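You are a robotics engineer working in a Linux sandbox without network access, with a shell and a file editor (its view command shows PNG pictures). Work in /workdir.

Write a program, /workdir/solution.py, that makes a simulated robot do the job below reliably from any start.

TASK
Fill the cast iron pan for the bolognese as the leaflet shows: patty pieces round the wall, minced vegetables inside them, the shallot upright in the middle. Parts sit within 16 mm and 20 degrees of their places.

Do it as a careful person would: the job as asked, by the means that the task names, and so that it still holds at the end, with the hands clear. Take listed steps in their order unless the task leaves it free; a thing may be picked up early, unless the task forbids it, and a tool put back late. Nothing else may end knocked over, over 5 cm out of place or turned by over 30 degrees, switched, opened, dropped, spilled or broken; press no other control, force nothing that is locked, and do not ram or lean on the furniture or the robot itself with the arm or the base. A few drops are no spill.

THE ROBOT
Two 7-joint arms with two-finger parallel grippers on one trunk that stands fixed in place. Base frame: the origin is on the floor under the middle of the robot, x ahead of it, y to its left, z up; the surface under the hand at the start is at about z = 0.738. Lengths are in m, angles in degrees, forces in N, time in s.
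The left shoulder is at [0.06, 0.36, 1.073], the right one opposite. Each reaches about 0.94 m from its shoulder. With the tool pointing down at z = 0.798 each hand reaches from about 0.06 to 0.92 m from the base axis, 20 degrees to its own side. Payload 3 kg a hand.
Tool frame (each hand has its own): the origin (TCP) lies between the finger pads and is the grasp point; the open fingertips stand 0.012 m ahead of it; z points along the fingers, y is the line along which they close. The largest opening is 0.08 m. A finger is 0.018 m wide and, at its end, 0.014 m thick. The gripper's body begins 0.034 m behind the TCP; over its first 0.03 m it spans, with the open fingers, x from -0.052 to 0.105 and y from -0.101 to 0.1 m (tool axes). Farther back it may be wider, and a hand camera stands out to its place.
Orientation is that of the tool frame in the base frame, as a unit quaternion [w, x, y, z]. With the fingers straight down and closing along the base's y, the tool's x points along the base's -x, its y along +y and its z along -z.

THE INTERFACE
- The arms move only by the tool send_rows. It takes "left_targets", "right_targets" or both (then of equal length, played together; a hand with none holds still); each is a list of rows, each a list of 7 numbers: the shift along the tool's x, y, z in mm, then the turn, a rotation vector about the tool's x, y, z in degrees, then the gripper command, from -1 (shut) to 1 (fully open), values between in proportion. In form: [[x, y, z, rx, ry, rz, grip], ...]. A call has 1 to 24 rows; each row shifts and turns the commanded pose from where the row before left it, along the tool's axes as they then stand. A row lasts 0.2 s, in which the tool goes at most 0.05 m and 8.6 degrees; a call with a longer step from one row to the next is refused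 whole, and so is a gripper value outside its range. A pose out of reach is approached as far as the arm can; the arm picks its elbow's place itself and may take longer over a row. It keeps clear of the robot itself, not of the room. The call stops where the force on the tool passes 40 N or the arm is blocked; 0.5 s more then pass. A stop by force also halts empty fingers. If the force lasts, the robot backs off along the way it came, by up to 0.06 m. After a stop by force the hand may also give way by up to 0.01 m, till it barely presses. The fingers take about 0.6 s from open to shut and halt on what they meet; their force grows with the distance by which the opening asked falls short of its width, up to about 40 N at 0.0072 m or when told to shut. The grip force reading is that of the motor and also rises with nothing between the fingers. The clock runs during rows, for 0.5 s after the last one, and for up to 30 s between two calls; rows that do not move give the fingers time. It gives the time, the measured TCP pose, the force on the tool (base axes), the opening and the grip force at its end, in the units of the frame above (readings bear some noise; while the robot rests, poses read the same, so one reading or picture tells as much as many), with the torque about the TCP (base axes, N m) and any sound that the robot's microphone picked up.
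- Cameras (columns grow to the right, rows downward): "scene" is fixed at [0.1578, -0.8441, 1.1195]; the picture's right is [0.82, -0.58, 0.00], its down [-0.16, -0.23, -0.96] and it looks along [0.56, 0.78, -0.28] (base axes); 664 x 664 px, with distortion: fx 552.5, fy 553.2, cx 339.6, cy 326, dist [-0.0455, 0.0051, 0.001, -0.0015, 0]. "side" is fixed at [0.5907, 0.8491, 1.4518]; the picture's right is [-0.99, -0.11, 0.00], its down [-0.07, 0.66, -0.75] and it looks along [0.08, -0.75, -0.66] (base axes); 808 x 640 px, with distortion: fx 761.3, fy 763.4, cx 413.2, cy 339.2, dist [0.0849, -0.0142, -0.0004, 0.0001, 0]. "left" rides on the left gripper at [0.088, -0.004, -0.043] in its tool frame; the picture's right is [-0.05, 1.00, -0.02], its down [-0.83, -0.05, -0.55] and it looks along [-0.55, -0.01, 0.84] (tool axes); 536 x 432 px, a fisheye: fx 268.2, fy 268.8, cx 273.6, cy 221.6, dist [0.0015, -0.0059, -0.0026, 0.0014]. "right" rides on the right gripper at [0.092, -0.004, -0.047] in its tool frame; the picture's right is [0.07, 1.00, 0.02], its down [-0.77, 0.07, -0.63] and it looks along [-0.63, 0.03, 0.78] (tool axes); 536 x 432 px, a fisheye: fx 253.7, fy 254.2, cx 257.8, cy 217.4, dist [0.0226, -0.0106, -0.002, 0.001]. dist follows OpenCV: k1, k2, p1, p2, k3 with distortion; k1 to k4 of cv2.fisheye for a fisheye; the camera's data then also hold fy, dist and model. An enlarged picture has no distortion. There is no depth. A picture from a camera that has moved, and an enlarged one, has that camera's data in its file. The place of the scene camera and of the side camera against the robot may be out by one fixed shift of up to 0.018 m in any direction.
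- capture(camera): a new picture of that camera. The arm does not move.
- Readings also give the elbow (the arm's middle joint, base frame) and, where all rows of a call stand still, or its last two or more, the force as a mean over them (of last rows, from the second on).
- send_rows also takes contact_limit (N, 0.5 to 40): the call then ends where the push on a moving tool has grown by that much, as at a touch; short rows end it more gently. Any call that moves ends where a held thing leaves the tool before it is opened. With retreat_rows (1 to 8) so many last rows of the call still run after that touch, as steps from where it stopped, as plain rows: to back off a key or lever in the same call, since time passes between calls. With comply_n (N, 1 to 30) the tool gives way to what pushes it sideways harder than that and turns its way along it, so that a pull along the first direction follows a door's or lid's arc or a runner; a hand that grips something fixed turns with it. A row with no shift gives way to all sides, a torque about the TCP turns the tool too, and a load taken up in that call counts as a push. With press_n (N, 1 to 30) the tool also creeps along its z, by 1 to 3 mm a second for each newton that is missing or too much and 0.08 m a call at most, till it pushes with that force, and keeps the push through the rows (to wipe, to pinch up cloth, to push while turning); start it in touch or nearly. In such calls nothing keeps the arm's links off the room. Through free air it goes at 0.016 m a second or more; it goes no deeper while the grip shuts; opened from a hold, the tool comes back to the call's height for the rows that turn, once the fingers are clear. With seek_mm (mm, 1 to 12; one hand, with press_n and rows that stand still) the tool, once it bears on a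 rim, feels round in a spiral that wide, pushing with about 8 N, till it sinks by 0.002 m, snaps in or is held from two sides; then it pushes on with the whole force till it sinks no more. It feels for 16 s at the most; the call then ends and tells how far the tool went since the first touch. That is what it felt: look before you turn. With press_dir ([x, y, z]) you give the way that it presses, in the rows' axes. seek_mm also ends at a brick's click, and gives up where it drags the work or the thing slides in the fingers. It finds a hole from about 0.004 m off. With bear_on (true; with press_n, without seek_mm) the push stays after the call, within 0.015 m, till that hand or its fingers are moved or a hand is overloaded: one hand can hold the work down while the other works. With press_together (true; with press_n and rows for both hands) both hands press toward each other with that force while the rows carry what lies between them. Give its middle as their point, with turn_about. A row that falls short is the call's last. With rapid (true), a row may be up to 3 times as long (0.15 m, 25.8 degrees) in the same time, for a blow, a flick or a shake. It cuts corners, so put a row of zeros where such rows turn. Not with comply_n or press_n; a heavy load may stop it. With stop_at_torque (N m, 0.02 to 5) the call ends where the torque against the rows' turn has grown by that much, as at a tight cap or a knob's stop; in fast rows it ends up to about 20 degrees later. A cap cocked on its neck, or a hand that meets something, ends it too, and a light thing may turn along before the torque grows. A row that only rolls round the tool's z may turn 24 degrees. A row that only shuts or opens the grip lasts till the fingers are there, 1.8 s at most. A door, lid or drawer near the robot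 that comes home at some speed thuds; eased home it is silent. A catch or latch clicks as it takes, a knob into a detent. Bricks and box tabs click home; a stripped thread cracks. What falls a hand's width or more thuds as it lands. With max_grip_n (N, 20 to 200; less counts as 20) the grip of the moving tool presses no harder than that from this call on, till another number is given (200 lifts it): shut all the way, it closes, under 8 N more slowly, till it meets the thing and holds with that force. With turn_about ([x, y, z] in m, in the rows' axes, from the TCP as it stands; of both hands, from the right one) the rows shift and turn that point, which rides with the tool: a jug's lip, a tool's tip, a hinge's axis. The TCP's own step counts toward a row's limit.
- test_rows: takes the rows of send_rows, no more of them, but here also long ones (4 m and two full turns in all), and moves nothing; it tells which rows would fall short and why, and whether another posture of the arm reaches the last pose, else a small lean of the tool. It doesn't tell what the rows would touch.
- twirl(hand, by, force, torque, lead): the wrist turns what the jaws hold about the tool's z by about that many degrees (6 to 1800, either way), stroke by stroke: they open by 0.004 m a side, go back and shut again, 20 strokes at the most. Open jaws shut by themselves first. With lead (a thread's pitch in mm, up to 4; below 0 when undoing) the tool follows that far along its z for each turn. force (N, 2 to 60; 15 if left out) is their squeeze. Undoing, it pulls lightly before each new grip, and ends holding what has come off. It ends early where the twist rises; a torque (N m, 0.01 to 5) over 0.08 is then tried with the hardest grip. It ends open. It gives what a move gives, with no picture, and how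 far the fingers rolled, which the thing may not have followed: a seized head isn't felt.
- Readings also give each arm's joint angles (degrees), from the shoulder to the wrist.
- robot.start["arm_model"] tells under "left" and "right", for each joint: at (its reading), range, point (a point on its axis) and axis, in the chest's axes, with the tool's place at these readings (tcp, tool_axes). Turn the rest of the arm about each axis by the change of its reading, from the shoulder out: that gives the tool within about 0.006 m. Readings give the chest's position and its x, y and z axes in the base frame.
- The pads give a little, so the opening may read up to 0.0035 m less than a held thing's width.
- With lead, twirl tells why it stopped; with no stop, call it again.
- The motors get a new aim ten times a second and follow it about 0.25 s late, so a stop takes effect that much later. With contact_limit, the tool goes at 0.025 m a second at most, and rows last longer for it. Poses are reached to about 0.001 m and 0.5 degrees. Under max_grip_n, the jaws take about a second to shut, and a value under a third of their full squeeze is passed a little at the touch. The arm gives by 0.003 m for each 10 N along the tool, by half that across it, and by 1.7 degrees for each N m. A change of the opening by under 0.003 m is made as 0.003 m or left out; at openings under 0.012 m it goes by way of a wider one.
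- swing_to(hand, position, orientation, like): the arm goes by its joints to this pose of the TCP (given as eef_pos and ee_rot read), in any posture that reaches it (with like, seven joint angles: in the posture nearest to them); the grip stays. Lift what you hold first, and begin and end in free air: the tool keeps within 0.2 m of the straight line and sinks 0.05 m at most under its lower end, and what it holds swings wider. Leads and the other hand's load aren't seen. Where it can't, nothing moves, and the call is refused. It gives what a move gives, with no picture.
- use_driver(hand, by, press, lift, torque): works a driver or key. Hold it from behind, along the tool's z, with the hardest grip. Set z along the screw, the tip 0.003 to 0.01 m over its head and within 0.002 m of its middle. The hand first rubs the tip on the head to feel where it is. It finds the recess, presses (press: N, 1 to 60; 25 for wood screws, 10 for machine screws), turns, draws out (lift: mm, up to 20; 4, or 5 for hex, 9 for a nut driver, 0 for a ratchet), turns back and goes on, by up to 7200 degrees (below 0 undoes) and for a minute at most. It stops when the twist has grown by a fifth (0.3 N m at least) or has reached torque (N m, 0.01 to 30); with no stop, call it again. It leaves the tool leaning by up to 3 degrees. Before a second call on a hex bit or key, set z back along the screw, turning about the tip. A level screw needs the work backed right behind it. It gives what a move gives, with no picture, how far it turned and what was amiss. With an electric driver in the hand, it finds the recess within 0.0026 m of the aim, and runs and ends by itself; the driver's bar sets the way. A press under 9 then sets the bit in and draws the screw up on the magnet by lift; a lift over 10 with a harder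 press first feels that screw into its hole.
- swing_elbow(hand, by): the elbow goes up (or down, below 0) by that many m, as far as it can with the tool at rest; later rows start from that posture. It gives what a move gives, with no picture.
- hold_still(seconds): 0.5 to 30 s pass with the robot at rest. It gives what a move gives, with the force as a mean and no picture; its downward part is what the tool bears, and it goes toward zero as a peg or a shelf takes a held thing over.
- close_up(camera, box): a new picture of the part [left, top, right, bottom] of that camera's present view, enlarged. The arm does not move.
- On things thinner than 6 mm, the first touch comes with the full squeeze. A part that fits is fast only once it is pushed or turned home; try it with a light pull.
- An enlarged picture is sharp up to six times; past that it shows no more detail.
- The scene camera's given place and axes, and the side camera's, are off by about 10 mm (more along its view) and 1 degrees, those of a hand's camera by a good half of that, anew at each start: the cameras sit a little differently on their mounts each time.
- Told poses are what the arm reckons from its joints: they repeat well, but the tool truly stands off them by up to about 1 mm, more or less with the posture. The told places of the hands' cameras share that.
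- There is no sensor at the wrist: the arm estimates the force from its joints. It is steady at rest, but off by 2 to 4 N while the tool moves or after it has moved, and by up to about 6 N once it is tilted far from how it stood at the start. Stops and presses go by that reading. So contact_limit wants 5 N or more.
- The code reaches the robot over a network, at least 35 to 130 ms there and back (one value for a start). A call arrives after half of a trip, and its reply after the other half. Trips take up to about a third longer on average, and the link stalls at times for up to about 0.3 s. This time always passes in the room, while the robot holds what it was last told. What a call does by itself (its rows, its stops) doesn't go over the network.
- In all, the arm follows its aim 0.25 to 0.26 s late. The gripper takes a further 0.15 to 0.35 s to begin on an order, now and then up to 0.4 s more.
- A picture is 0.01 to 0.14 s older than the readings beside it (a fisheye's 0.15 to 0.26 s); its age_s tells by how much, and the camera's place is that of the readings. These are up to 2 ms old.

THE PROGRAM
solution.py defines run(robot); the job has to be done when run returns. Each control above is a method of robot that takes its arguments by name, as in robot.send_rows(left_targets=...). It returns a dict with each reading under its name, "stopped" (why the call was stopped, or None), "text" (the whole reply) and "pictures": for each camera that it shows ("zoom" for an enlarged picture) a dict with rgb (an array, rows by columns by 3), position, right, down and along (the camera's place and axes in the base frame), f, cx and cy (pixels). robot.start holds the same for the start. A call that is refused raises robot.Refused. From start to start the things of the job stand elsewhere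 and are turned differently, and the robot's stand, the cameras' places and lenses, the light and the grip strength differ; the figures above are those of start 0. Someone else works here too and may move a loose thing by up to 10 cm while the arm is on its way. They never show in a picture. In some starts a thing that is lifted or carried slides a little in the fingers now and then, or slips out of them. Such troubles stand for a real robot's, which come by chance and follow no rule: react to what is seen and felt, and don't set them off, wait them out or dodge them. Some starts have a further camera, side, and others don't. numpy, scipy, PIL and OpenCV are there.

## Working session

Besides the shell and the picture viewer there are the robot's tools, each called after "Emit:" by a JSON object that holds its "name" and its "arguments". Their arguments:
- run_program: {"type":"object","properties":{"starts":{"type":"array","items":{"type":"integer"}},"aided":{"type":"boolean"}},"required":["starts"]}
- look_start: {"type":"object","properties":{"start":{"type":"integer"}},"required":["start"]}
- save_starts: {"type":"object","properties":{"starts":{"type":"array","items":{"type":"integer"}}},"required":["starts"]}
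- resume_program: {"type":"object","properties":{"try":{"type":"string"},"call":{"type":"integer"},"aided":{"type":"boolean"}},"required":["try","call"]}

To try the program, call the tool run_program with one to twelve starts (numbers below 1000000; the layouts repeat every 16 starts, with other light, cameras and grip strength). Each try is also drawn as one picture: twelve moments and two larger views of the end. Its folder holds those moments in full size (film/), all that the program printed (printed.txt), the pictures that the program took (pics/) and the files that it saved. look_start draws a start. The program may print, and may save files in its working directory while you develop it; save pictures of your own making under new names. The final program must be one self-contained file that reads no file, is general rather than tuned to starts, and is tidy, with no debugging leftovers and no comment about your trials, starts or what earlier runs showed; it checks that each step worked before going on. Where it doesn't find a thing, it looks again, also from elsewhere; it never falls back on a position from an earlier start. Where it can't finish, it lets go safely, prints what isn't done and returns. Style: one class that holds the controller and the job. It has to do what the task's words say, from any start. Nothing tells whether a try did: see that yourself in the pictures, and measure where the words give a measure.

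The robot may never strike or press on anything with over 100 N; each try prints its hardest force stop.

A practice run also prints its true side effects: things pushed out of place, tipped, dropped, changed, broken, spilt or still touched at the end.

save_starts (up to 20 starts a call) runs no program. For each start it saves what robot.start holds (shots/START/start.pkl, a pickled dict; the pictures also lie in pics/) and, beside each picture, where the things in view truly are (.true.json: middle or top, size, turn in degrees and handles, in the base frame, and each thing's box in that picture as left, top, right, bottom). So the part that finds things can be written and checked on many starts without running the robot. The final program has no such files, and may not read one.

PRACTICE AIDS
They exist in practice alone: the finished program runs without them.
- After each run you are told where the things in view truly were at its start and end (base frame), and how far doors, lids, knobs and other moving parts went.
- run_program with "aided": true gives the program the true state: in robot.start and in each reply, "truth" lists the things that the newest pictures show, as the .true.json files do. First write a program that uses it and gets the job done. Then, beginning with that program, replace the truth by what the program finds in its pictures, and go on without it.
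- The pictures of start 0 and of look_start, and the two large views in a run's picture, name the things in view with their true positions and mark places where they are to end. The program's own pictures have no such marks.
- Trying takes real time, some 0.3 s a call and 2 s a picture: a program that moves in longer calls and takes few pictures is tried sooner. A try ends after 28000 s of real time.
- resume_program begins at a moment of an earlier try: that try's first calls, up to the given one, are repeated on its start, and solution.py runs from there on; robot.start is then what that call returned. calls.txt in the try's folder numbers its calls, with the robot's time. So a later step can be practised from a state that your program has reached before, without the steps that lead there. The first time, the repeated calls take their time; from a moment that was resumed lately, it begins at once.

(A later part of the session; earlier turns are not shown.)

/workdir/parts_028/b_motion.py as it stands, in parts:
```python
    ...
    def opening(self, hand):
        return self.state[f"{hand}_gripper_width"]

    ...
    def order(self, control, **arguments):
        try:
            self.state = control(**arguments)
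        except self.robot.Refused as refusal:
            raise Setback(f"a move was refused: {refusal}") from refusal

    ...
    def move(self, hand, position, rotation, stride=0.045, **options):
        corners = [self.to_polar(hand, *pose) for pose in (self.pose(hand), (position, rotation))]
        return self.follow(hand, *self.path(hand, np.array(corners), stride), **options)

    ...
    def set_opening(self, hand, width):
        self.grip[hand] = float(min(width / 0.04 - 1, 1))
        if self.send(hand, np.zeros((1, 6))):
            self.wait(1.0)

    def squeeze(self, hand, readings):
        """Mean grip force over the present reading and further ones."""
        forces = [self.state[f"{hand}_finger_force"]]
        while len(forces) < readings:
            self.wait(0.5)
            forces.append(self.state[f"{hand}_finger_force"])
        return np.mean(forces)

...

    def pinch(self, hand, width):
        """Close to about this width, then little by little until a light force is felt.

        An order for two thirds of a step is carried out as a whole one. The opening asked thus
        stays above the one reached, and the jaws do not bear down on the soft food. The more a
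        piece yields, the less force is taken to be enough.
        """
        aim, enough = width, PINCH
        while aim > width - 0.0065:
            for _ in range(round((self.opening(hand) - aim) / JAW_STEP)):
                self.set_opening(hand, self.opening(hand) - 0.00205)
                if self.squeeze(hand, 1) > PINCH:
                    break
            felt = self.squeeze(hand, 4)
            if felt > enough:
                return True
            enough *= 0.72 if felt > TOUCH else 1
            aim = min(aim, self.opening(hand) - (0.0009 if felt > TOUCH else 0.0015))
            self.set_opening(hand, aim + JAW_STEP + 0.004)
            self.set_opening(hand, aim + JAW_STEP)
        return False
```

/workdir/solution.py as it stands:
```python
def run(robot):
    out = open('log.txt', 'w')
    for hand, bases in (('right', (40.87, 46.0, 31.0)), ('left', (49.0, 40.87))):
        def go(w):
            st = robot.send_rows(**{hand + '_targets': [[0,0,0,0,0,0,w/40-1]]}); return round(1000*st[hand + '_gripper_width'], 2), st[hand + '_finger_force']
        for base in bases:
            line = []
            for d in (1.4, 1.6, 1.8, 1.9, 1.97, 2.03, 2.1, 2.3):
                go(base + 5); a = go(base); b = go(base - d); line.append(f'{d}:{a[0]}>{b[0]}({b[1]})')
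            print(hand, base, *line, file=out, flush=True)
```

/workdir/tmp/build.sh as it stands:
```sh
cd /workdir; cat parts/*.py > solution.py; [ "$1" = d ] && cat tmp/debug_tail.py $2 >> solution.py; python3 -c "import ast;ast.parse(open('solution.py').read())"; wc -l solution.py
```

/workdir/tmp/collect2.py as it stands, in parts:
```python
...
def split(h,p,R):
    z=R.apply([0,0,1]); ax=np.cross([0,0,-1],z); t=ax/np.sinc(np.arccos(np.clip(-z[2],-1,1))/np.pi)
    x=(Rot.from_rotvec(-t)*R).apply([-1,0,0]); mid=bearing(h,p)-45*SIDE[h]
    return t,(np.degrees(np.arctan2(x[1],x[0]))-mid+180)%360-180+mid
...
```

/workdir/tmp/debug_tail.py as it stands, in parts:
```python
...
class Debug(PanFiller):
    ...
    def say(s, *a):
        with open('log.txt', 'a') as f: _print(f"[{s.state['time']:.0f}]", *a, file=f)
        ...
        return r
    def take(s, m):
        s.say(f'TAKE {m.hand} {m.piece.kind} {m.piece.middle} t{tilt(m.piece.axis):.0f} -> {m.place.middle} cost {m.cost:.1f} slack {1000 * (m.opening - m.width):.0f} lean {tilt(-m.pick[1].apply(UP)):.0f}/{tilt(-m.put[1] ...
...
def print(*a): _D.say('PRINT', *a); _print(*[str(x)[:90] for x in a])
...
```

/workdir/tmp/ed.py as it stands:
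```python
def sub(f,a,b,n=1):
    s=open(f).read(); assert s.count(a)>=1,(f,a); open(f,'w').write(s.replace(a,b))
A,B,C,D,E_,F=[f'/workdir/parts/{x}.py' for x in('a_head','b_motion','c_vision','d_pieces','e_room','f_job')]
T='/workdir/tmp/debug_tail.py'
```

```bash
cd /workdir; cat runs/032_start7013/log.txt; python3 - <<'E'
import glob,re
n=0;skip=0
for f in sorted(glob.glob('/workdir/runs/02*/log.txt')):
    for l in open(f):
        if 'PINCH' in l:
            v=[float(x.split(':')[0]) for x in l.split()[3:-1] if not x.endswith('m')]
            n+=1
            if any(abs(a-b)<0.05 or b>a for a,b in zip(v,v[1:])): skip+=1; print(f.split('/')[-2],l.strip()[:150])
print(n,skip)
E
```

```text
right 40.87 1.4:41.0>41.0(0.1) 1.6:41.0>41.0(0.1) 1.8:41.0>37.8(0.1) 1.9:41.0>37.8(0.1) 1.97:41.0>37.8(0.1) 2.03:41.0>37.8(0.0) 2.1:41.0>37.8(0.0) 2.3:41.0>37.8(0.0)
right 46.0 1.4:46.0>46.0(0.1) 1.6:46.0>46.0(0.1) 1.8:46.0>46.0(0.0) 1.9:46.0>46.0(0.1) 1.97:46.0>42.9(0.1) 2.03:46.0>42.9(0.1) 2.1:46.0>42.9(0.0) 2.3:46.0>42.9(0.1)
right 31.0 1.4:30.8>30.8(0.0) 1.6:30.8>30.8(0.0) 1.8:30.8>30.8(0.0) 1.9:30.8>30.8(0.0) 1.97:30.8>28.1(0.0) 2.03:30.8>28.1(0.0) 2.1:30.8>28.1(0.0) 2.3:30.8>28.1(0.0)
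left 49.0 1.4:48.8>48.8(0.0) 1.6:48.8>48.8(0.0) 1.8:48.8>48.8(0.1) 1.9:48.8>48.8(0.0) 1.97:48.8>48.8(0.1) 2.03:48.8>48.8(0.0) 2.1:48.8>45.6(0.0) 2.3:48.8>45.6(0.0)
left 40.87 1.4:41.0>41.0(0.1) 1.6:41.0>41.0(0.0) 1.8:41.0>41.0(0.1) 1.9:41.0>41.0(0.1) 1.97:41.0>38.2(1.8) 2.03:41.3>38.6(1.1) 2.1:40.6>40.6(0.1) 2.3:40.6>38.2(2.1)
020_start270 [619] PINCH 37.6 47.0:0.1 44.2:0.1 44.2:0.0 44.2:0.1 44.2:0.0m 38.4:2.0 38.4:1.7m True
028_start4010 [248] PINCH 37.5 46.8:0.1 44.1:0.2 44.1:0.0 44.1:0.1 44.1:0.0m 38.6:1.7 38.6:1.9m True
028_start4014 [461] PINCH 38.1 46.9:0.1 44.1:0.0 40.9:0.1 38.1:0.7 38.1:1.0m 38.1:1.9 38.1:1.9m True
028_start4014 [1084] PINCH 32.2 41.6:0.0 38.5:0.0 35.7:0.1 32.9:1.0 32.9:1.0m 32.9:2.0 32.9:1.9m True
771 4
```

```bash
cd /workdir/tmp; python3 - <<'E'
from ed import *
sub(B,'''    def pinch(self, hand, width):
        """Close to about this width, then little by little until a light force is felt.

        An order for two thirds of a step is carried out as a whole one. The opening asked thus
        stays above the one reached, and the jaws do not bear down on the soft food. The more a
        piece yields, the less force is taken to be enough.
        """
''','''    def step_in(self, hand):
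        """Close the jaws by their smallest move.

        An order for about two thirds of a step is carried out as a whole one. The opening asked
        thus stays above the one reached, and the jaws do not bear down on the soft food.
        """
        before = self.opening(hand)
        for share in (0.685, 0.78, 0.87):
            self.set_opening(hand, before - share * JAW_STEP)
            if self.opening(hand) < before - 0.001 or self.squeeze(hand, 1) > PINCH:
                break

    def pinch(self, hand, width):
        """Close to about this width, then little by little until a light force is felt.

        The more a piece yields, the less force is taken to be enough.
        """
''')
sub(B,'''                self.set_opening(hand, self.opening(hand) - 0.00205)
''','''                self.step_in(hand)
''')
sub(B,'''aim = min(aim, self.opening(hand) - (0.0009''','''aim = min(aim - 0.0002, self.opening(hand) - (0.0009''')
sub(T,'''    def take(s, m):''','''    def order(s, control, **a):
        super().order(control, **a)
        if s.state['stopped'] and not any(k.endswith('targets') for k in a): s.say('OTHERSTOP', a, s.state['stopped'], [(s.state[h + '_eef_pos'], s.state[h + '_elbow'], s.state[h + '_force']) for h in SIDE])
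        if s.state['time'] > 4500: raise SystemError('watchdog')
    def take(s, m):''')
E
grep -n "while " ../parts/*.py; sh build.sh d
```

```text
../parts/b_motion.py:164:        while len(forces) < readings:
../parts/b_motion.py:190:        while aim > width - 0.0065:
../parts/d_pieces.py:199:        while promise.max() > 0.35:
../parts/f_job.py:241:        while self.open_places() and idle < 12:
1491 solution.py
```

Emit:
{"name": "run_program", "arguments": {"starts": [7009,7010,7011,7013,7021]}}

```text
start 7009: the program ran to its end; ended at 1467 s after 884 calls; force stops 0; side effects: none; picture: runs/033_start7009/film.png
truly, at the start (base frame, m): cast iron pan middle [0.658, -0.195, 0.777], turned -94.0 degrees; patty piece middle [0.525, -0.611, 0.768], turned 64.0 degrees; patty piece middle [0.565, 0.025, 0.768], turned -136.0 degrees; patty piece middle [0.64, -0.556, 0.768], turned 100.0 degrees; patty piece middle [0.527, 0.108, 0.768], turned -143.0 degrees; patty piece middle [0.672, -0.647, 0.768], turned 25.0 degrees; patty piece middle [0.648, 0.088, 0.768], turned -171.0 degrees; patty piece middle [0.777, -0.621, 0.768], turned 51.0 degrees; patty piece middle [0.642, 0.161, 0.768], turned -108.0 degrees; patty piece middle [0.639, -0.445, 0.768], turned -126.0 degrees; patty piece middle [0.628, 0.238, 0.768], turned 72.0 degrees; minced carrot portion middle [0.821, -0.488, 0.767], turned -32.0 degrees; minced celery portion middle [0.727, 0.066, 0.767], turned 15.0 degrees; minced onion portion middle [0.808, -0.546, 0.767], turned -22.0 degrees; minced carrot portion middle [0.745, -0.543, 0.767], turned 46.0 degrees; minced celery portion middle [0.861, 0.127, 0.757], turned -175.0 degrees
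truly, at the end (base frame, m): cast iron pan middle [0.658, -0.195, 0.777], turned -94.0 degrees; patty piece middle [0.763, -0.168, 0.763], turned -37.0 degrees; patty piece middle [0.668, -0.09, 0.763], turned -135.0 degrees; patty piece middle [0.653, -0.296, 0.763], turned 120.0 degrees; patty piece middle [0.561, -0.153, 0.763], turned -162.0 degrees; patty piece middle [0.716, -0.284, 0.763], turned 56.0 degrees; patty piece middle [0.592, -0.274, 0.763], turned 129.0 degrees; patty piece middle [0.728, -0.11, 0.763], turned 91.0 degrees; patty piece middle [0.607, -0.105, 0.763], turned -131.0 degrees; patty piece middle [0.758, -0.234, 0.763], turned -26.0 degrees; patty piece middle [0.561, -0.216, 0.763], turned 31.0 degrees; minced carrot portion middle [0.663, -0.146, 0.762], turned -2.0 degrees; minced celery portion middle [0.621, -0.17, 0.762], turned -24.0 degrees; minced onion portion middle [0.702, -0.174, 0.762], turned 8.0 degrees; minced carrot portion middle [0.657, -0.244, 0.762], turned 75.0 degrees; minced celery portion middle [0.7, -0.219, 0.762], turned -175.0 degrees
Trying again: the pan's rim is not found
Trying again: the onion is no longer where it was seen
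The pan is filled.

start 7010: the program ran to its end; ended at 1081 s after 727 calls; force stops 0; side effects: none; picture: runs/033_start7010/film.png
truly, at the start (base frame, m): cast iron pan middle [0.642, -0.071, 0.762], turned -97.0 degrees; patty piece middle [0.563, -0.398, 0.753], turned 102.0 degrees; patty piece middle [0.555, 0.332, 0.753], turned 130.0 degrees; patty piece middle [0.657, -0.368, 0.753], turned -13.0 degrees; patty piece middle [0.495, 0.253, 0.753], turned -152.0 degrees; patty piece middle [0.495, -0.397, 0.753], turned 127.0 degrees; patty piece middle [0.49, 0.305, 0.753], turned 52.0 degrees; patty piece middle [0.712, -0.516, 0.753], turned 31.0 degrees; patty piece middle [0.629, 0.147, 0.753], turned -44.0 degrees; patty piece middle [0.715, -0.471, 0.753], turned 92.0 degrees; patty piece middle [0.544, 0.231, 0.753], turned 117.0 degrees; minced carrot portion middle [0.719, -0.405, 0.752], turned -18.0 degrees; minced celery portion middle [0.565, -0.492, 0.752], turned 58.0 degrees; minced onion portion middle [0.761, 0.342, 0.752], turned 65.0 degrees; minced carrot portion middle [0.612, -0.431, 0.752], turned -17.0 degrees; minced celery portion middle [0.699, 0.352, 0.752], turned -9.0 degrees
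truly, at the end (base frame, m): cast iron pan middle [0.642, -0.071, 0.762], turned -97.0 degrees; patty piece middle [0.742, -0.053, 0.749], turned -97.0 degrees; patty piece middle [0.592, 0.02, 0.749], turned 99.0 degrees; patty piece middle [0.629, -0.175, 0.749], turned 5.0 degrees; patty piece middle [0.657, 0.033, 0.749], turned 179.0 degrees; patty piece middle [0.567, -0.149, 0.749], turned 158.0 degrees; patty piece middle [0.714, 0.005, 0.749], turned 41.0 degrees; patty piece middle [0.692, -0.163, 0.749], turned 61.0 degrees; patty piece middle [0.55, -0.027, 0.749], turned -124.0 degrees; patty piece middle [0.735, -0.116, 0.749], turned 123.0 degrees; patty piece middle [0.54, -0.093, 0.749], turned 117.0 degrees; minced carrot portion middle [0.647, -0.027, 0.748], turned 11.0 degrees; minced celery portion middle [0.679, -0.1, 0.748], turned 128.0 degrees; minced onion portion middle [0.685, -0.055, 0.748], turned 35.0 degrees; minced carrot portion middle [0.639, -0.12, 0.748], turned 22.0 degrees; minced celery portion middle [0.605, -0.043, 0.748], turned -35.0 degrees
The pan is filled.

start 7011: the program ran to its end; ended at 1176 s after 745 calls; force stops 0; side effects: none; picture: runs/033_start7011/film.png
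truly, at the start (base frame, m): cast iron pan middle [0.739, -0.146, 0.761], turned -72.0 degrees; patty piece middle [0.632, -0.492, 0.754], turned 66.0 degrees; patty piece middle [0.524, 0.265, 0.754], turned 94.0 degrees; patty piece middle [0.711, -0.587, 0.754], turned -117.0 degrees; patty piece middle [0.556, 0.127, 0.754], turned 108.0 degrees; patty piece middle [0.905, -0.491, 0.754], turned 128.0 degrees; patty piece middle [0.55, 0.022, 0.749], turned -157.0 degrees; patty piece middle [0.718, -0.501, 0.754], turned -160.0 degrees; patty piece middle [0.668, 0.27, 0.754], turned -86.0 degrees; patty piece middle [0.637, -0.446, 0.754], turned -112.0 degrees; patty piece middle [0.664, 0.089, 0.754], turned -55.0 degrees; minced carrot portion middle [0.786, 0.214, 0.753], turned 33.0 degrees; minced celery portion middle [0.844, -0.461, 0.753], turned 28.0 degrees; minced onion portion middle [0.738, -0.35, 0.748], turned -93.0 degrees; minced carrot portion middle [0.718, 0.271, 0.753], turned -180.0 degrees; minced celery portion middle [0.793, -0.539, 0.753], turned 21.0 degrees
truly, at the end (base frame, m): cast iron pan middle [0.739, -0.146, 0.761], turned -72.0 degrees; patty piece middle [0.769, -0.24, 0.749], turned 85.0 degrees; patty piece middle [0.82, -0.204, 0.749], turned 55.0 degrees; patty piece middle [0.839, -0.146, 0.749], turned -7.0 degrees; patty piece middle [0.641, -0.147, 0.749], turned -22.0 degrees; patty piece middle [0.817, -0.089, 0.749], turned 177.0 degrees; patty piece middle [0.71, -0.241, 0.749], turned -177.0 degrees; patty piece middle [0.66, -0.205, 0.749], turned -141.0 degrees; patty piece middle [0.657, -0.088, 0.749], turned -115.0 degrees; patty piece middle [0.768, -0.054, 0.749], turned -77.0 degrees; patty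 piece middle [0.708, -0.054, 0.749], turned -55.0 degrees; minced carrot portion middle [0.725, -0.104, 0.748], turned -7.0 degrees; minced celery portion middle [0.695, -0.137, 0.748], turned -163.0 degrees; minced onion portion middle [0.71, -0.18, 0.748], turned 36.0 degrees; minced carrot portion middle [0.757, -0.188, 0.748], turned 155.0 degrees; minced celery portion middle [0.783, -0.156, 0.748], turned 55.0 degrees
Trying again: the patty is no longer where it was seen
The pan is filled.

start 7013: the program ran to its end; ended at 1104 s after 725 calls; force stops 0; side effects: none; picture: runs/033_start7013/film.png
truly, at the start (base frame, m): cast iron pan middle [0.669, -0.013, 0.766], turned -83.0 degrees; patty piece middle [0.847, -0.302, 0.759], turned -84.0 degrees; patty piece middle [0.535, 0.372, 0.759], turned -62.0 degrees; patty piece middle [0.704, -0.41, 0.759], turned 122.0 degrees; patty piece middle [0.514, 0.278, 0.759], turned -54.0 degrees; patty piece middle [0.656, -0.374, 0.759], turned 44.0 degrees; patty piece middle [0.554, 0.208, 0.759], turned -61.0 degrees; patty piece middle [0.615, -0.41, 0.759], turned -37.0 degrees; patty piece middle [0.647, 0.386, 0.759], turned 20.0 degrees; patty piece middle [0.891, -0.368, 0.759], turned 172.0 degrees; patty piece middle [0.639, 0.204, 0.759], turned -118.0 degrees; minced carrot portion middle [0.743, 0.426, 0.758], turned 3.0 degrees; minced celery portion middle [0.703, -0.332, 0.758], turned 83.0 degrees; minced onion portion middle [0.727, -0.225, 0.758], turned -59.0 degrees; minced carrot portion middle [0.8, 0.415, 0.758], turned 105.0 degrees; minced celery portion middle [0.789, 0.234, 0.758], turned 174.0 degrees
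truly, at the end (base frame, m): cast iron pan middle [0.669, -0.013, 0.766], turned -83.0 degrees; patty piece middle [0.766, -0.033, 0.754], turned -64.0 degrees; patty piece middle [0.576, 0.006, 0.754], turned -103.0 degrees; patty piece middle [0.584, -0.055, 0.754], turned 162.0 degrees; patty piece middle [0.756, 0.027, 0.754], turned -163.0 degrees; patty piece middle [0.736, -0.085, 0.754], turned 104.0 degrees; patty piece middle [0.656, 0.083, 0.754], turned -102.0 degrees; patty piece middle [0.625, -0.098, 0.754], turned 4.0 degrees; patty piece middle [0.717, 0.07, 0.754], turned -41.0 degrees; patty piece middle [0.684, -0.107, 0.754], turned 102.0 degrees; patty piece middle [0.603, 0.058, 0.754], turned -118.0 degrees; minced carrot portion middle [0.676, -0.056, 0.753], turned -36.0 degrees; minced celery portion middle [0.709, -0.032, 0.753], turned 113.0 degrees; minced onion portion middle [0.704, 0.012, 0.753], turned -68.0 degrees; minced carrot portion middle [0.663, 0.029, 0.753], turned 75.0 degrees; minced celery portion middle [0.632, 0.003, 0.753], turned 144.0 degrees
The pan is filled.

start 7021: the program ran to its end; ended at 1149 s after 714 calls; force stops 0; side effects: none; picture: runs/033_start7021/film.png
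truly, at the start (base frame, m): cast iron pan middle [0.662, -0.061, 0.76], turned -85.0 degrees; patty piece middle [0.652, -0.302, 0.753], turned -151.0 degrees; patty piece middle [0.621, 0.336, 0.753], turned 163.0 degrees; patty piece middle [0.62, -0.431, 0.753], turned 54.0 degrees; patty piece middle [0.553, 0.188, 0.753], turned -27.0 degrees; patty piece middle [0.577, -0.496, 0.753], turned 106.0 degrees; patty piece middle [0.676, 0.177, 0.753], turned 113.0 degrees; patty piece middle [0.793, -0.314, 0.753], turned 53.0 degrees; patty piece middle [0.65, 0.225, 0.753], turned -68.0 degrees; patty piece middle [0.652, -0.481, 0.753], turned 18.0 degrees; patty piece middle [0.479, 0.224, 0.743], turned 12.0 degrees; minced carrot portion middle [0.576, -0.339, 0.752], turned 100.0 degrees; minced celery portion middle [0.78, -0.427, 0.752], turned -153.0 degrees; minced onion portion middle [0.842, -0.402, 0.752], turned 93.0 degrees; minced carrot portion middle [0.762, 0.17, 0.752], turned 112.0 degrees; minced celery portion middle [0.816, 0.262, 0.742], turned -154.0 degrees
truly, at the end (base frame, m): cast iron pan middle [0.662, -0.061, 0.76], turned -85.0 degrees; patty piece middle [0.616, -0.146, 0.748], turned -131.0 degrees; patty piece middle [0.654, 0.033, 0.748], turned 113.0 degrees; patty piece middle [0.726, -0.134, 0.748], turned 135.0 degrees; patty piece middle [0.572, -0.043, 0.748], turned -27.0 degrees; patty piece middle [0.753, -0.084, 0.748], turned 135.0 degrees; patty piece middle [0.751, -0.025, 0.748], turned 63.0 degrees; patty piece middle [0.672, -0.156, 0.748], turned 62.0 degrees; patty piece middle [0.602, 0.008, 0.748], turned -88.0 degrees; patty piece middle [0.578, -0.1, 0.748], turned 57.0 degrees; patty piece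 middle [0.711, 0.019, 0.748], turned -87.0 degrees; minced carrot portion middle [0.667, -0.106, 0.747], turned 120.0 degrees; minced celery portion middle [0.7, -0.081, 0.747], turned -123.0 degrees; minced onion portion middle [0.63, -0.087, 0.747], turned -6.0 degrees; minced carrot portion middle [0.66, -0.02, 0.747], turned 103.0 degrees; minced celery portion middle [0.626, -0.045, 0.747], turned -115.0 degrees
The pan is filled.
```

```bash
cd /workdir/runs; python3 - <<'E'
p=0;out=''
for l in open('030_start7021/calls.txt'):
    n,t,_,c=l.split()[:4]; t=float(t); k={'send_rows':'r','hold_still':'h','close_up':'Z','capture':'C','swing_elbow':'ELB','swing_to':'SW'}[c]
    out+= (f'{k}' if k in 'hZ' else f'C[{n}@{t:.0f}]\n' if k=='C' else f'{k}{t-p:.1f}')+' '; p=t
print(out)
E
grep -n -E "FITPAN|PRINT|STOP.*force" 033_start7009/log.txt | cut -c1-170; grep -h -E "STOP" 0[23]*/log.txt | grep -v "held thing" | grep -v "as much as was asked" | cut -c1-260 | head
```

```text
r2.8 r2.1 h C[4@7]
 r3.7 r2.5 h C[8@15]
 r3.2 h C[11@20]
 r2.0 h C[14@24]
 r3.5 h C[17@29]
 r3.3 h C[20@34]
 r3.2 r2.3 h C[24@41]
 r3.3 h C[27@46]
 r2.0 h C[30@50]
 r3.5 h C[33@55]
 r3.3 h C[36@60]
 r5.6 h C[39@68]
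 r2.6 r4.9 r2.7 h C[44@80]
 r2.1 h C[47@83]
 r1.5 h C[50@87]
 r3.1 h Z r1.5 h Z r7.8 h Z r1.4 h Z r6.1 h Z r1.5 h Z r3.0 h Z r1.5 h Z r3.9 r2.7 h Z r1.4 h Z r6.5 SW2.2 r2.1 h Z r1.4 h Z r4.4 h Z r1.5 h Z r5.7 h Z r1.4 h Z r2.0 r4.3 Z r2.9 r1.4 r1.4 r1.4 r1.2 h h h h r1.8 r1.7 r3.7 C[117@201]
 r1.9 r2.6 r1.3 r1.8 r1.6 r2.1 h Z r1.5 h Z r4.9 h Z r1.4 h Z r2.3 r2.1 Z r2.9 r1.3 r1.4 r1.3 r1.4 h h h r1.8 r1.7 r2.2 C[149@249]
 r1.6 r2.5 r1.2 r1.9 r1.6 r4.3 h Z r1.4 h Z r6.9 r3.8 h Z r1.5 h Z r2.1 r2.4 Z r2.8 r1.4 r1.3 r1.4 r1.4 h h h h r1.8 r1.7 r2.2 C[183@307]
 r1.8 r2.7 r1.2 r1.9 r1.6 r2.7 h Z r1.4 h Z r5.0 h Z r1.5 h Z r2.5 r2.4 Z r2.8 r1.4 r1.3 r1.4 r1.4 h h h h r1.9 r1.6 r3.7 C[216@360]
 r1.9 r2.6 r1.3 r1.8 r1.7 r2.5 h Z r1.5 h Z r4.8 h Z r1.5 h Z r2.3 r2.3 Z r2.8 r1.4 r1.3 r1.4 r1.3 h h h r1.8 r1.7 r2.7 h h h h h C[253@414]
 r1.9 r2.7 r1.2 r1.8 r1.7 r2.0 h Z r1.5 h Z r5.2 h Z r1.4 h Z r2.0 r2.3 Z r2.9 r1.3 r1.4 r1.3 r1.4 h h h r1.8 r1.7 r3.0 C[285@464]
 r1.6 r2.5 r1.0 r1.9 r1.6 r2.7 h Z r1.4 h Z r4.8 h Z r1.4 h Z r2.1 r2.5 Z r2.9 r1.3 r1.4 r1.3 r1.4 h h h r1.8 r1.7 r2.0 C[317@512]
 r1.8 r2.7 r1.0 r1.8 r1.7 r1.9 h Z r1.4 h Z r5.3 r3.7 h Z r1.5 h Z r2.1 r2.3 Z r2.8 r1.4 r1.3 r1.4 r1.4 h h h h r1.9 r1.6 r2.5 C[351@566]
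 r1.9 r2.5 r1.2 r1.8 r1.7 r2.1 h Z r1.4 h Z r7.5 h Z r1.4 h Z r2.3 r2.2 Z r2.8 r1.4 r1.3 r1.4 r1.3 h h h r1.9 r1.6 r2.9 C[383@617]
 r1.7 r2.4 r1.3 r1.8 r1.7 r2.3 h Z r1.4 h Z r4.8 h Z r1.5 h Z r2.0 r3.3 Z r2.9 r1.3 r1.4 r1.3 r1.4 h h h h r1.8 r1.7 r2.4 C[416@668]
 r1.7 r2.6 r1.2 r1.9 r1.6 r2.2 h Z r1.5 h Z r5.5 h Z r1.4 h Z r3.2 r3.4 Z r2.6 r1.4 r1.3 r1.4 r1.3 h h h r1.9 r1.6 r2.3 C[448@718]
 r1.7 r2.4 r1.3 r1.8 r1.6 r2.6 h Z r1.5 h Z r5.5 h Z r1.4 h Z r2.6 r2.5 Z r2.7 r1.3 r1.4 r1.3 r1.4 h h h r1.2 r1.4 r1.2 h h h h r1.9 r1.6 r2.7 C[487@777]
 r1.7 r2.5 r1.2 r1.8 r1.7 r1.9 h Z r1.4 h Z r7.5 r3.1 h Z r1.5 h Z r2.2 r2.2 Z r2.8 r1.4 r1.3 r1.4 r1.3 h h h r1.2 r1.4 r1.2 h h h h r1.9 r1.6 h h h h h r2.4 h h h h h C[537@851]
 r1.9 r2.7 r1.0 r1.8 r1.7 r1.7 h Z r1.4 h Z r5.9 r3.7 h Z r1.4 h Z r5.6 r3.5 h Z r1.6 h Z r2.8 r3.7 Z r2.8 r1.4 r1.3 r1.4 r1.3 h h h r1.1 r1.3 r1.3 h h h h r1.8 r1.6 r3.1 C[584@929]
 r1.7 r2.5 r1.0 r1.8 r1.7 r2.5 h Z r1.4 h Z r5.2 h Z r1.4 h Z r2.8 r2.4 Z r2.8 r1.4 r1.3 r1.4 r1.2 h h h h r1.8 r1.7 h h h h h r3.7 C[622@987]
 r1.7 r2.4 r1.3 r1.8 r1.6 r1.8 h Z r1.4 h Z r5.7 r3.7 h Z r1.5 h Z r2.6 r2.9 Z r2.9 r1.4 r1.3 r1.4 r1.3 h h h r1.2 r1.4 r1.3 h h h r1.9 r1.6 h h h h h ELB1.4 r2.9 h h h h h C[672@1061]
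 r1.8 r2.7 r1.2 r1.8 r1.7 r2.5 h Z r1.4 h Z r6.4 h Z r1.5 h Z r2.5 r2.3 Z r3.5 r1.4 r1.3 r1.3 r1.4 h h h r1.8 r1.5 r3.1 C[704@1113]
 r1.5 r2.4 r1.0 r1.9 r1.4 r2.0 h Z r1.5 h Z r6.9 
1:[68] FITPAN [ 0.663 -0.196  0.   ] 0.1527 -94.0
2:[75] STOP right stopped in row 15 (right hand): the force on the tool changed by as much as was asked; the commanded pose now lies on the row's line, as far along as th
4:[79] FITPAN [ 0.663 -0.196  0.   ] 0.1527 -94.0
5:[79] FITPAN [ 0.66  -0.194  0.   ] 0.1497 -94.0
146:[1205] PRINT Trying again: the pan's rim is not found
150:[1244] PRINT Trying again: the onion is no longer where it was seen
156:[1301] FITPAN [ 0.657 -0.195  0.   ] 0.1508 -94.0
176:[1453] PRINT The pan is filled.
```

```bash
cd /workdir; grep -n swing runs/030_start7021/calls.txt; grep -c swing_to runs/0[23]*/calls.txt | grep -v ":0"; sed -n 138,160p runs/033_start7009/log.txt | cut -c1-200; cat > solution.py <<'E'
def run(robot):
    print(robot.start['stopped']); print(robot.start['text'][:1200])
E
```

```text
83:83 146.8 s swing_to
665:665 1052.1 s swing_elbow
runs/023_start260/calls.txt:4
runs/024_start289/calls.txt:1
runs/024_start292/calls.txt:1
runs/024_start293/calls.txt:1
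runs/024_start294/calls.txt:1
runs/024_start295/calls.txt:1
runs/024_start297/calls.txt:1
runs/024_start301/calls.txt:1
runs/024_start303/calls.txt:1
runs/025_start288/calls.txt:1
runs/026_start309/calls.txt:2
runs/026_start311/calls.txt:4
runs/026_start314/calls.txt:2
runs/026_start315/calls.txt:6
runs/026_start316/calls.txt:1
runs/026_start318/calls.txt:5
runs/026_start319/calls.txt:9
runs/027_start318/calls.txt:1
runs/028_start4001/calls.txt:1
runs/028_start4004/calls.txt:1
runs/028_start4009/calls.txt:1
runs/028_start4011/calls.txt:1
runs/028_start4012/calls.txt:1
runs/029_start4009/calls.txt:1
runs/030_start7009/calls.txt:1
runs/030_start7010/calls.txt:1
runs/030_start7012/calls.txt:1
runs/030_start7013/calls.txt:1
runs/030_start7015/calls.txt:1
runs/030_start7016/calls.txt:1
runs/030_start7017/calls.txt:1
runs/030_start7021/calls.txt:1
runs/031_start7013/calls.txt:1
runs/032_start7013/calls.txt:1
runs/033_start7009/calls.txt:1
runs/033_start7010/calls.txt:1
runs/033_start7013/calls.txt:1
runs/033_start7021/calls.txt:1
[1152] TAKE left onion [0.87  0.055 0.757] t0 -> [ 0.42  -0.304  0.757] cost 42.2 slack 12 lean 35/27 rise 12.3/13.5
[1168] CREEP [-4.9 -1.4 31.5] [-0.6 -0.2  0.7] 0.3 [0.2, 2.1, 0.0]
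[1173] STOP left stopped in row 1 (left hand): the held thing left the tool; the commanded pose is now the measured one [0.8671, 0.0553, 0.77] [0.2, 1.9, -0.1]
[1178] PINCH 30.2 38.9:0.1 36.0:0.0 33.1:0.1 30.6:1.7 30.6:1.8m True
[1182] ELBOW left [  1.  70.  32.  56.  -5.  35. -67.] [  4.  68.  25.  56.   6.  35. -72.] None [-0.1 -0.4  0.2] 1.7
[1188] ELBOW left [ 33.  51.  32.  88.  -1.  32. -63.] [ 50.  46.  11.  87.  27.  35. -79.] None [0.5 0.2 0.2] 1.6
[1200] CREEP [-4.8  0.2 27. ] [ 0.3 -0.3  0.8] 0.4 [0.9, 1.5, 2.1]
[1205] CARRY 30.6:2.1 30.6:1.5 30.6:1.9
[1205] PRINT Trying again: the pan's rim is not found
[1216] LOOK d81 F 0.3s on(0.870,0.055 z1.9 t21 D1.6)
[1228] LOOK d82 N 0.3s on(0.869,0.055 z0.0 t1 D0.8)
[1228] TAKE left onion [0.869 0.055 0.757] t0 -> [ 0.42  -0.084  0.757] cost 41.8 slack 12 lean 32/24 rise 12.3/13.5
[1244] PRINT Trying again: the onion is no longer where it was seen
[1261] LOOK d84 N 0.2s on(0.870,0.054 z0.0 t3 D0.8)
[1261] TAKE left onion [0.87  0.054 0.757] t0 -> [ 0.42  -0.084  0.757] cost 45.0 slack 12 lean 30/21 rise 12.3/13.5
[1277] CREEP [-4.4 -2.1 33.3] [ 0.5 -0.3 -0.2] 0.2 [0.9, 1.1, -0.1]
[1282] STOP left stopped in row 1 (left hand): the held thing left the tool; the commanded pose is now the measured one [0.868, 0.0551, 0.7689] [1.2, 1.3, 0.3]
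[1287] PINCH 30.2 39.6:0.1 36.7:0.1 33.5:0.0 31.0:1.4 31.0:1.5m True
[1301] FITPAN [ 0.657 -0.195  0.   ] 0.1508 -94.0
[1309] CREEP [-1.5 -0.3 29.3] [-0.2 -0.   0.8] 0.3 [0.6, 0.2, 2.5]
[1313] CARRY 31.0:1.5 31.0:1.2
[1322] LOOK d87 F 0.8s ce(0.620,-0.170 z4.7 t1 D0.8) ce(0.700,-0.220 z3.9 t3 D0.9) pa(0.652,-0.299 z5.1 t3 D0.9) ca(0.655,-0.243 z4.5 t6 D1.0) pa(0.559,-0.217 z4.6 t5 D1.0) ca(0.663,-0.147 z3.7 t4 D1.
[1338] LOOK d88 N 0.1s on(0.420,-0.081 z0.8 t2 D0.6)
```

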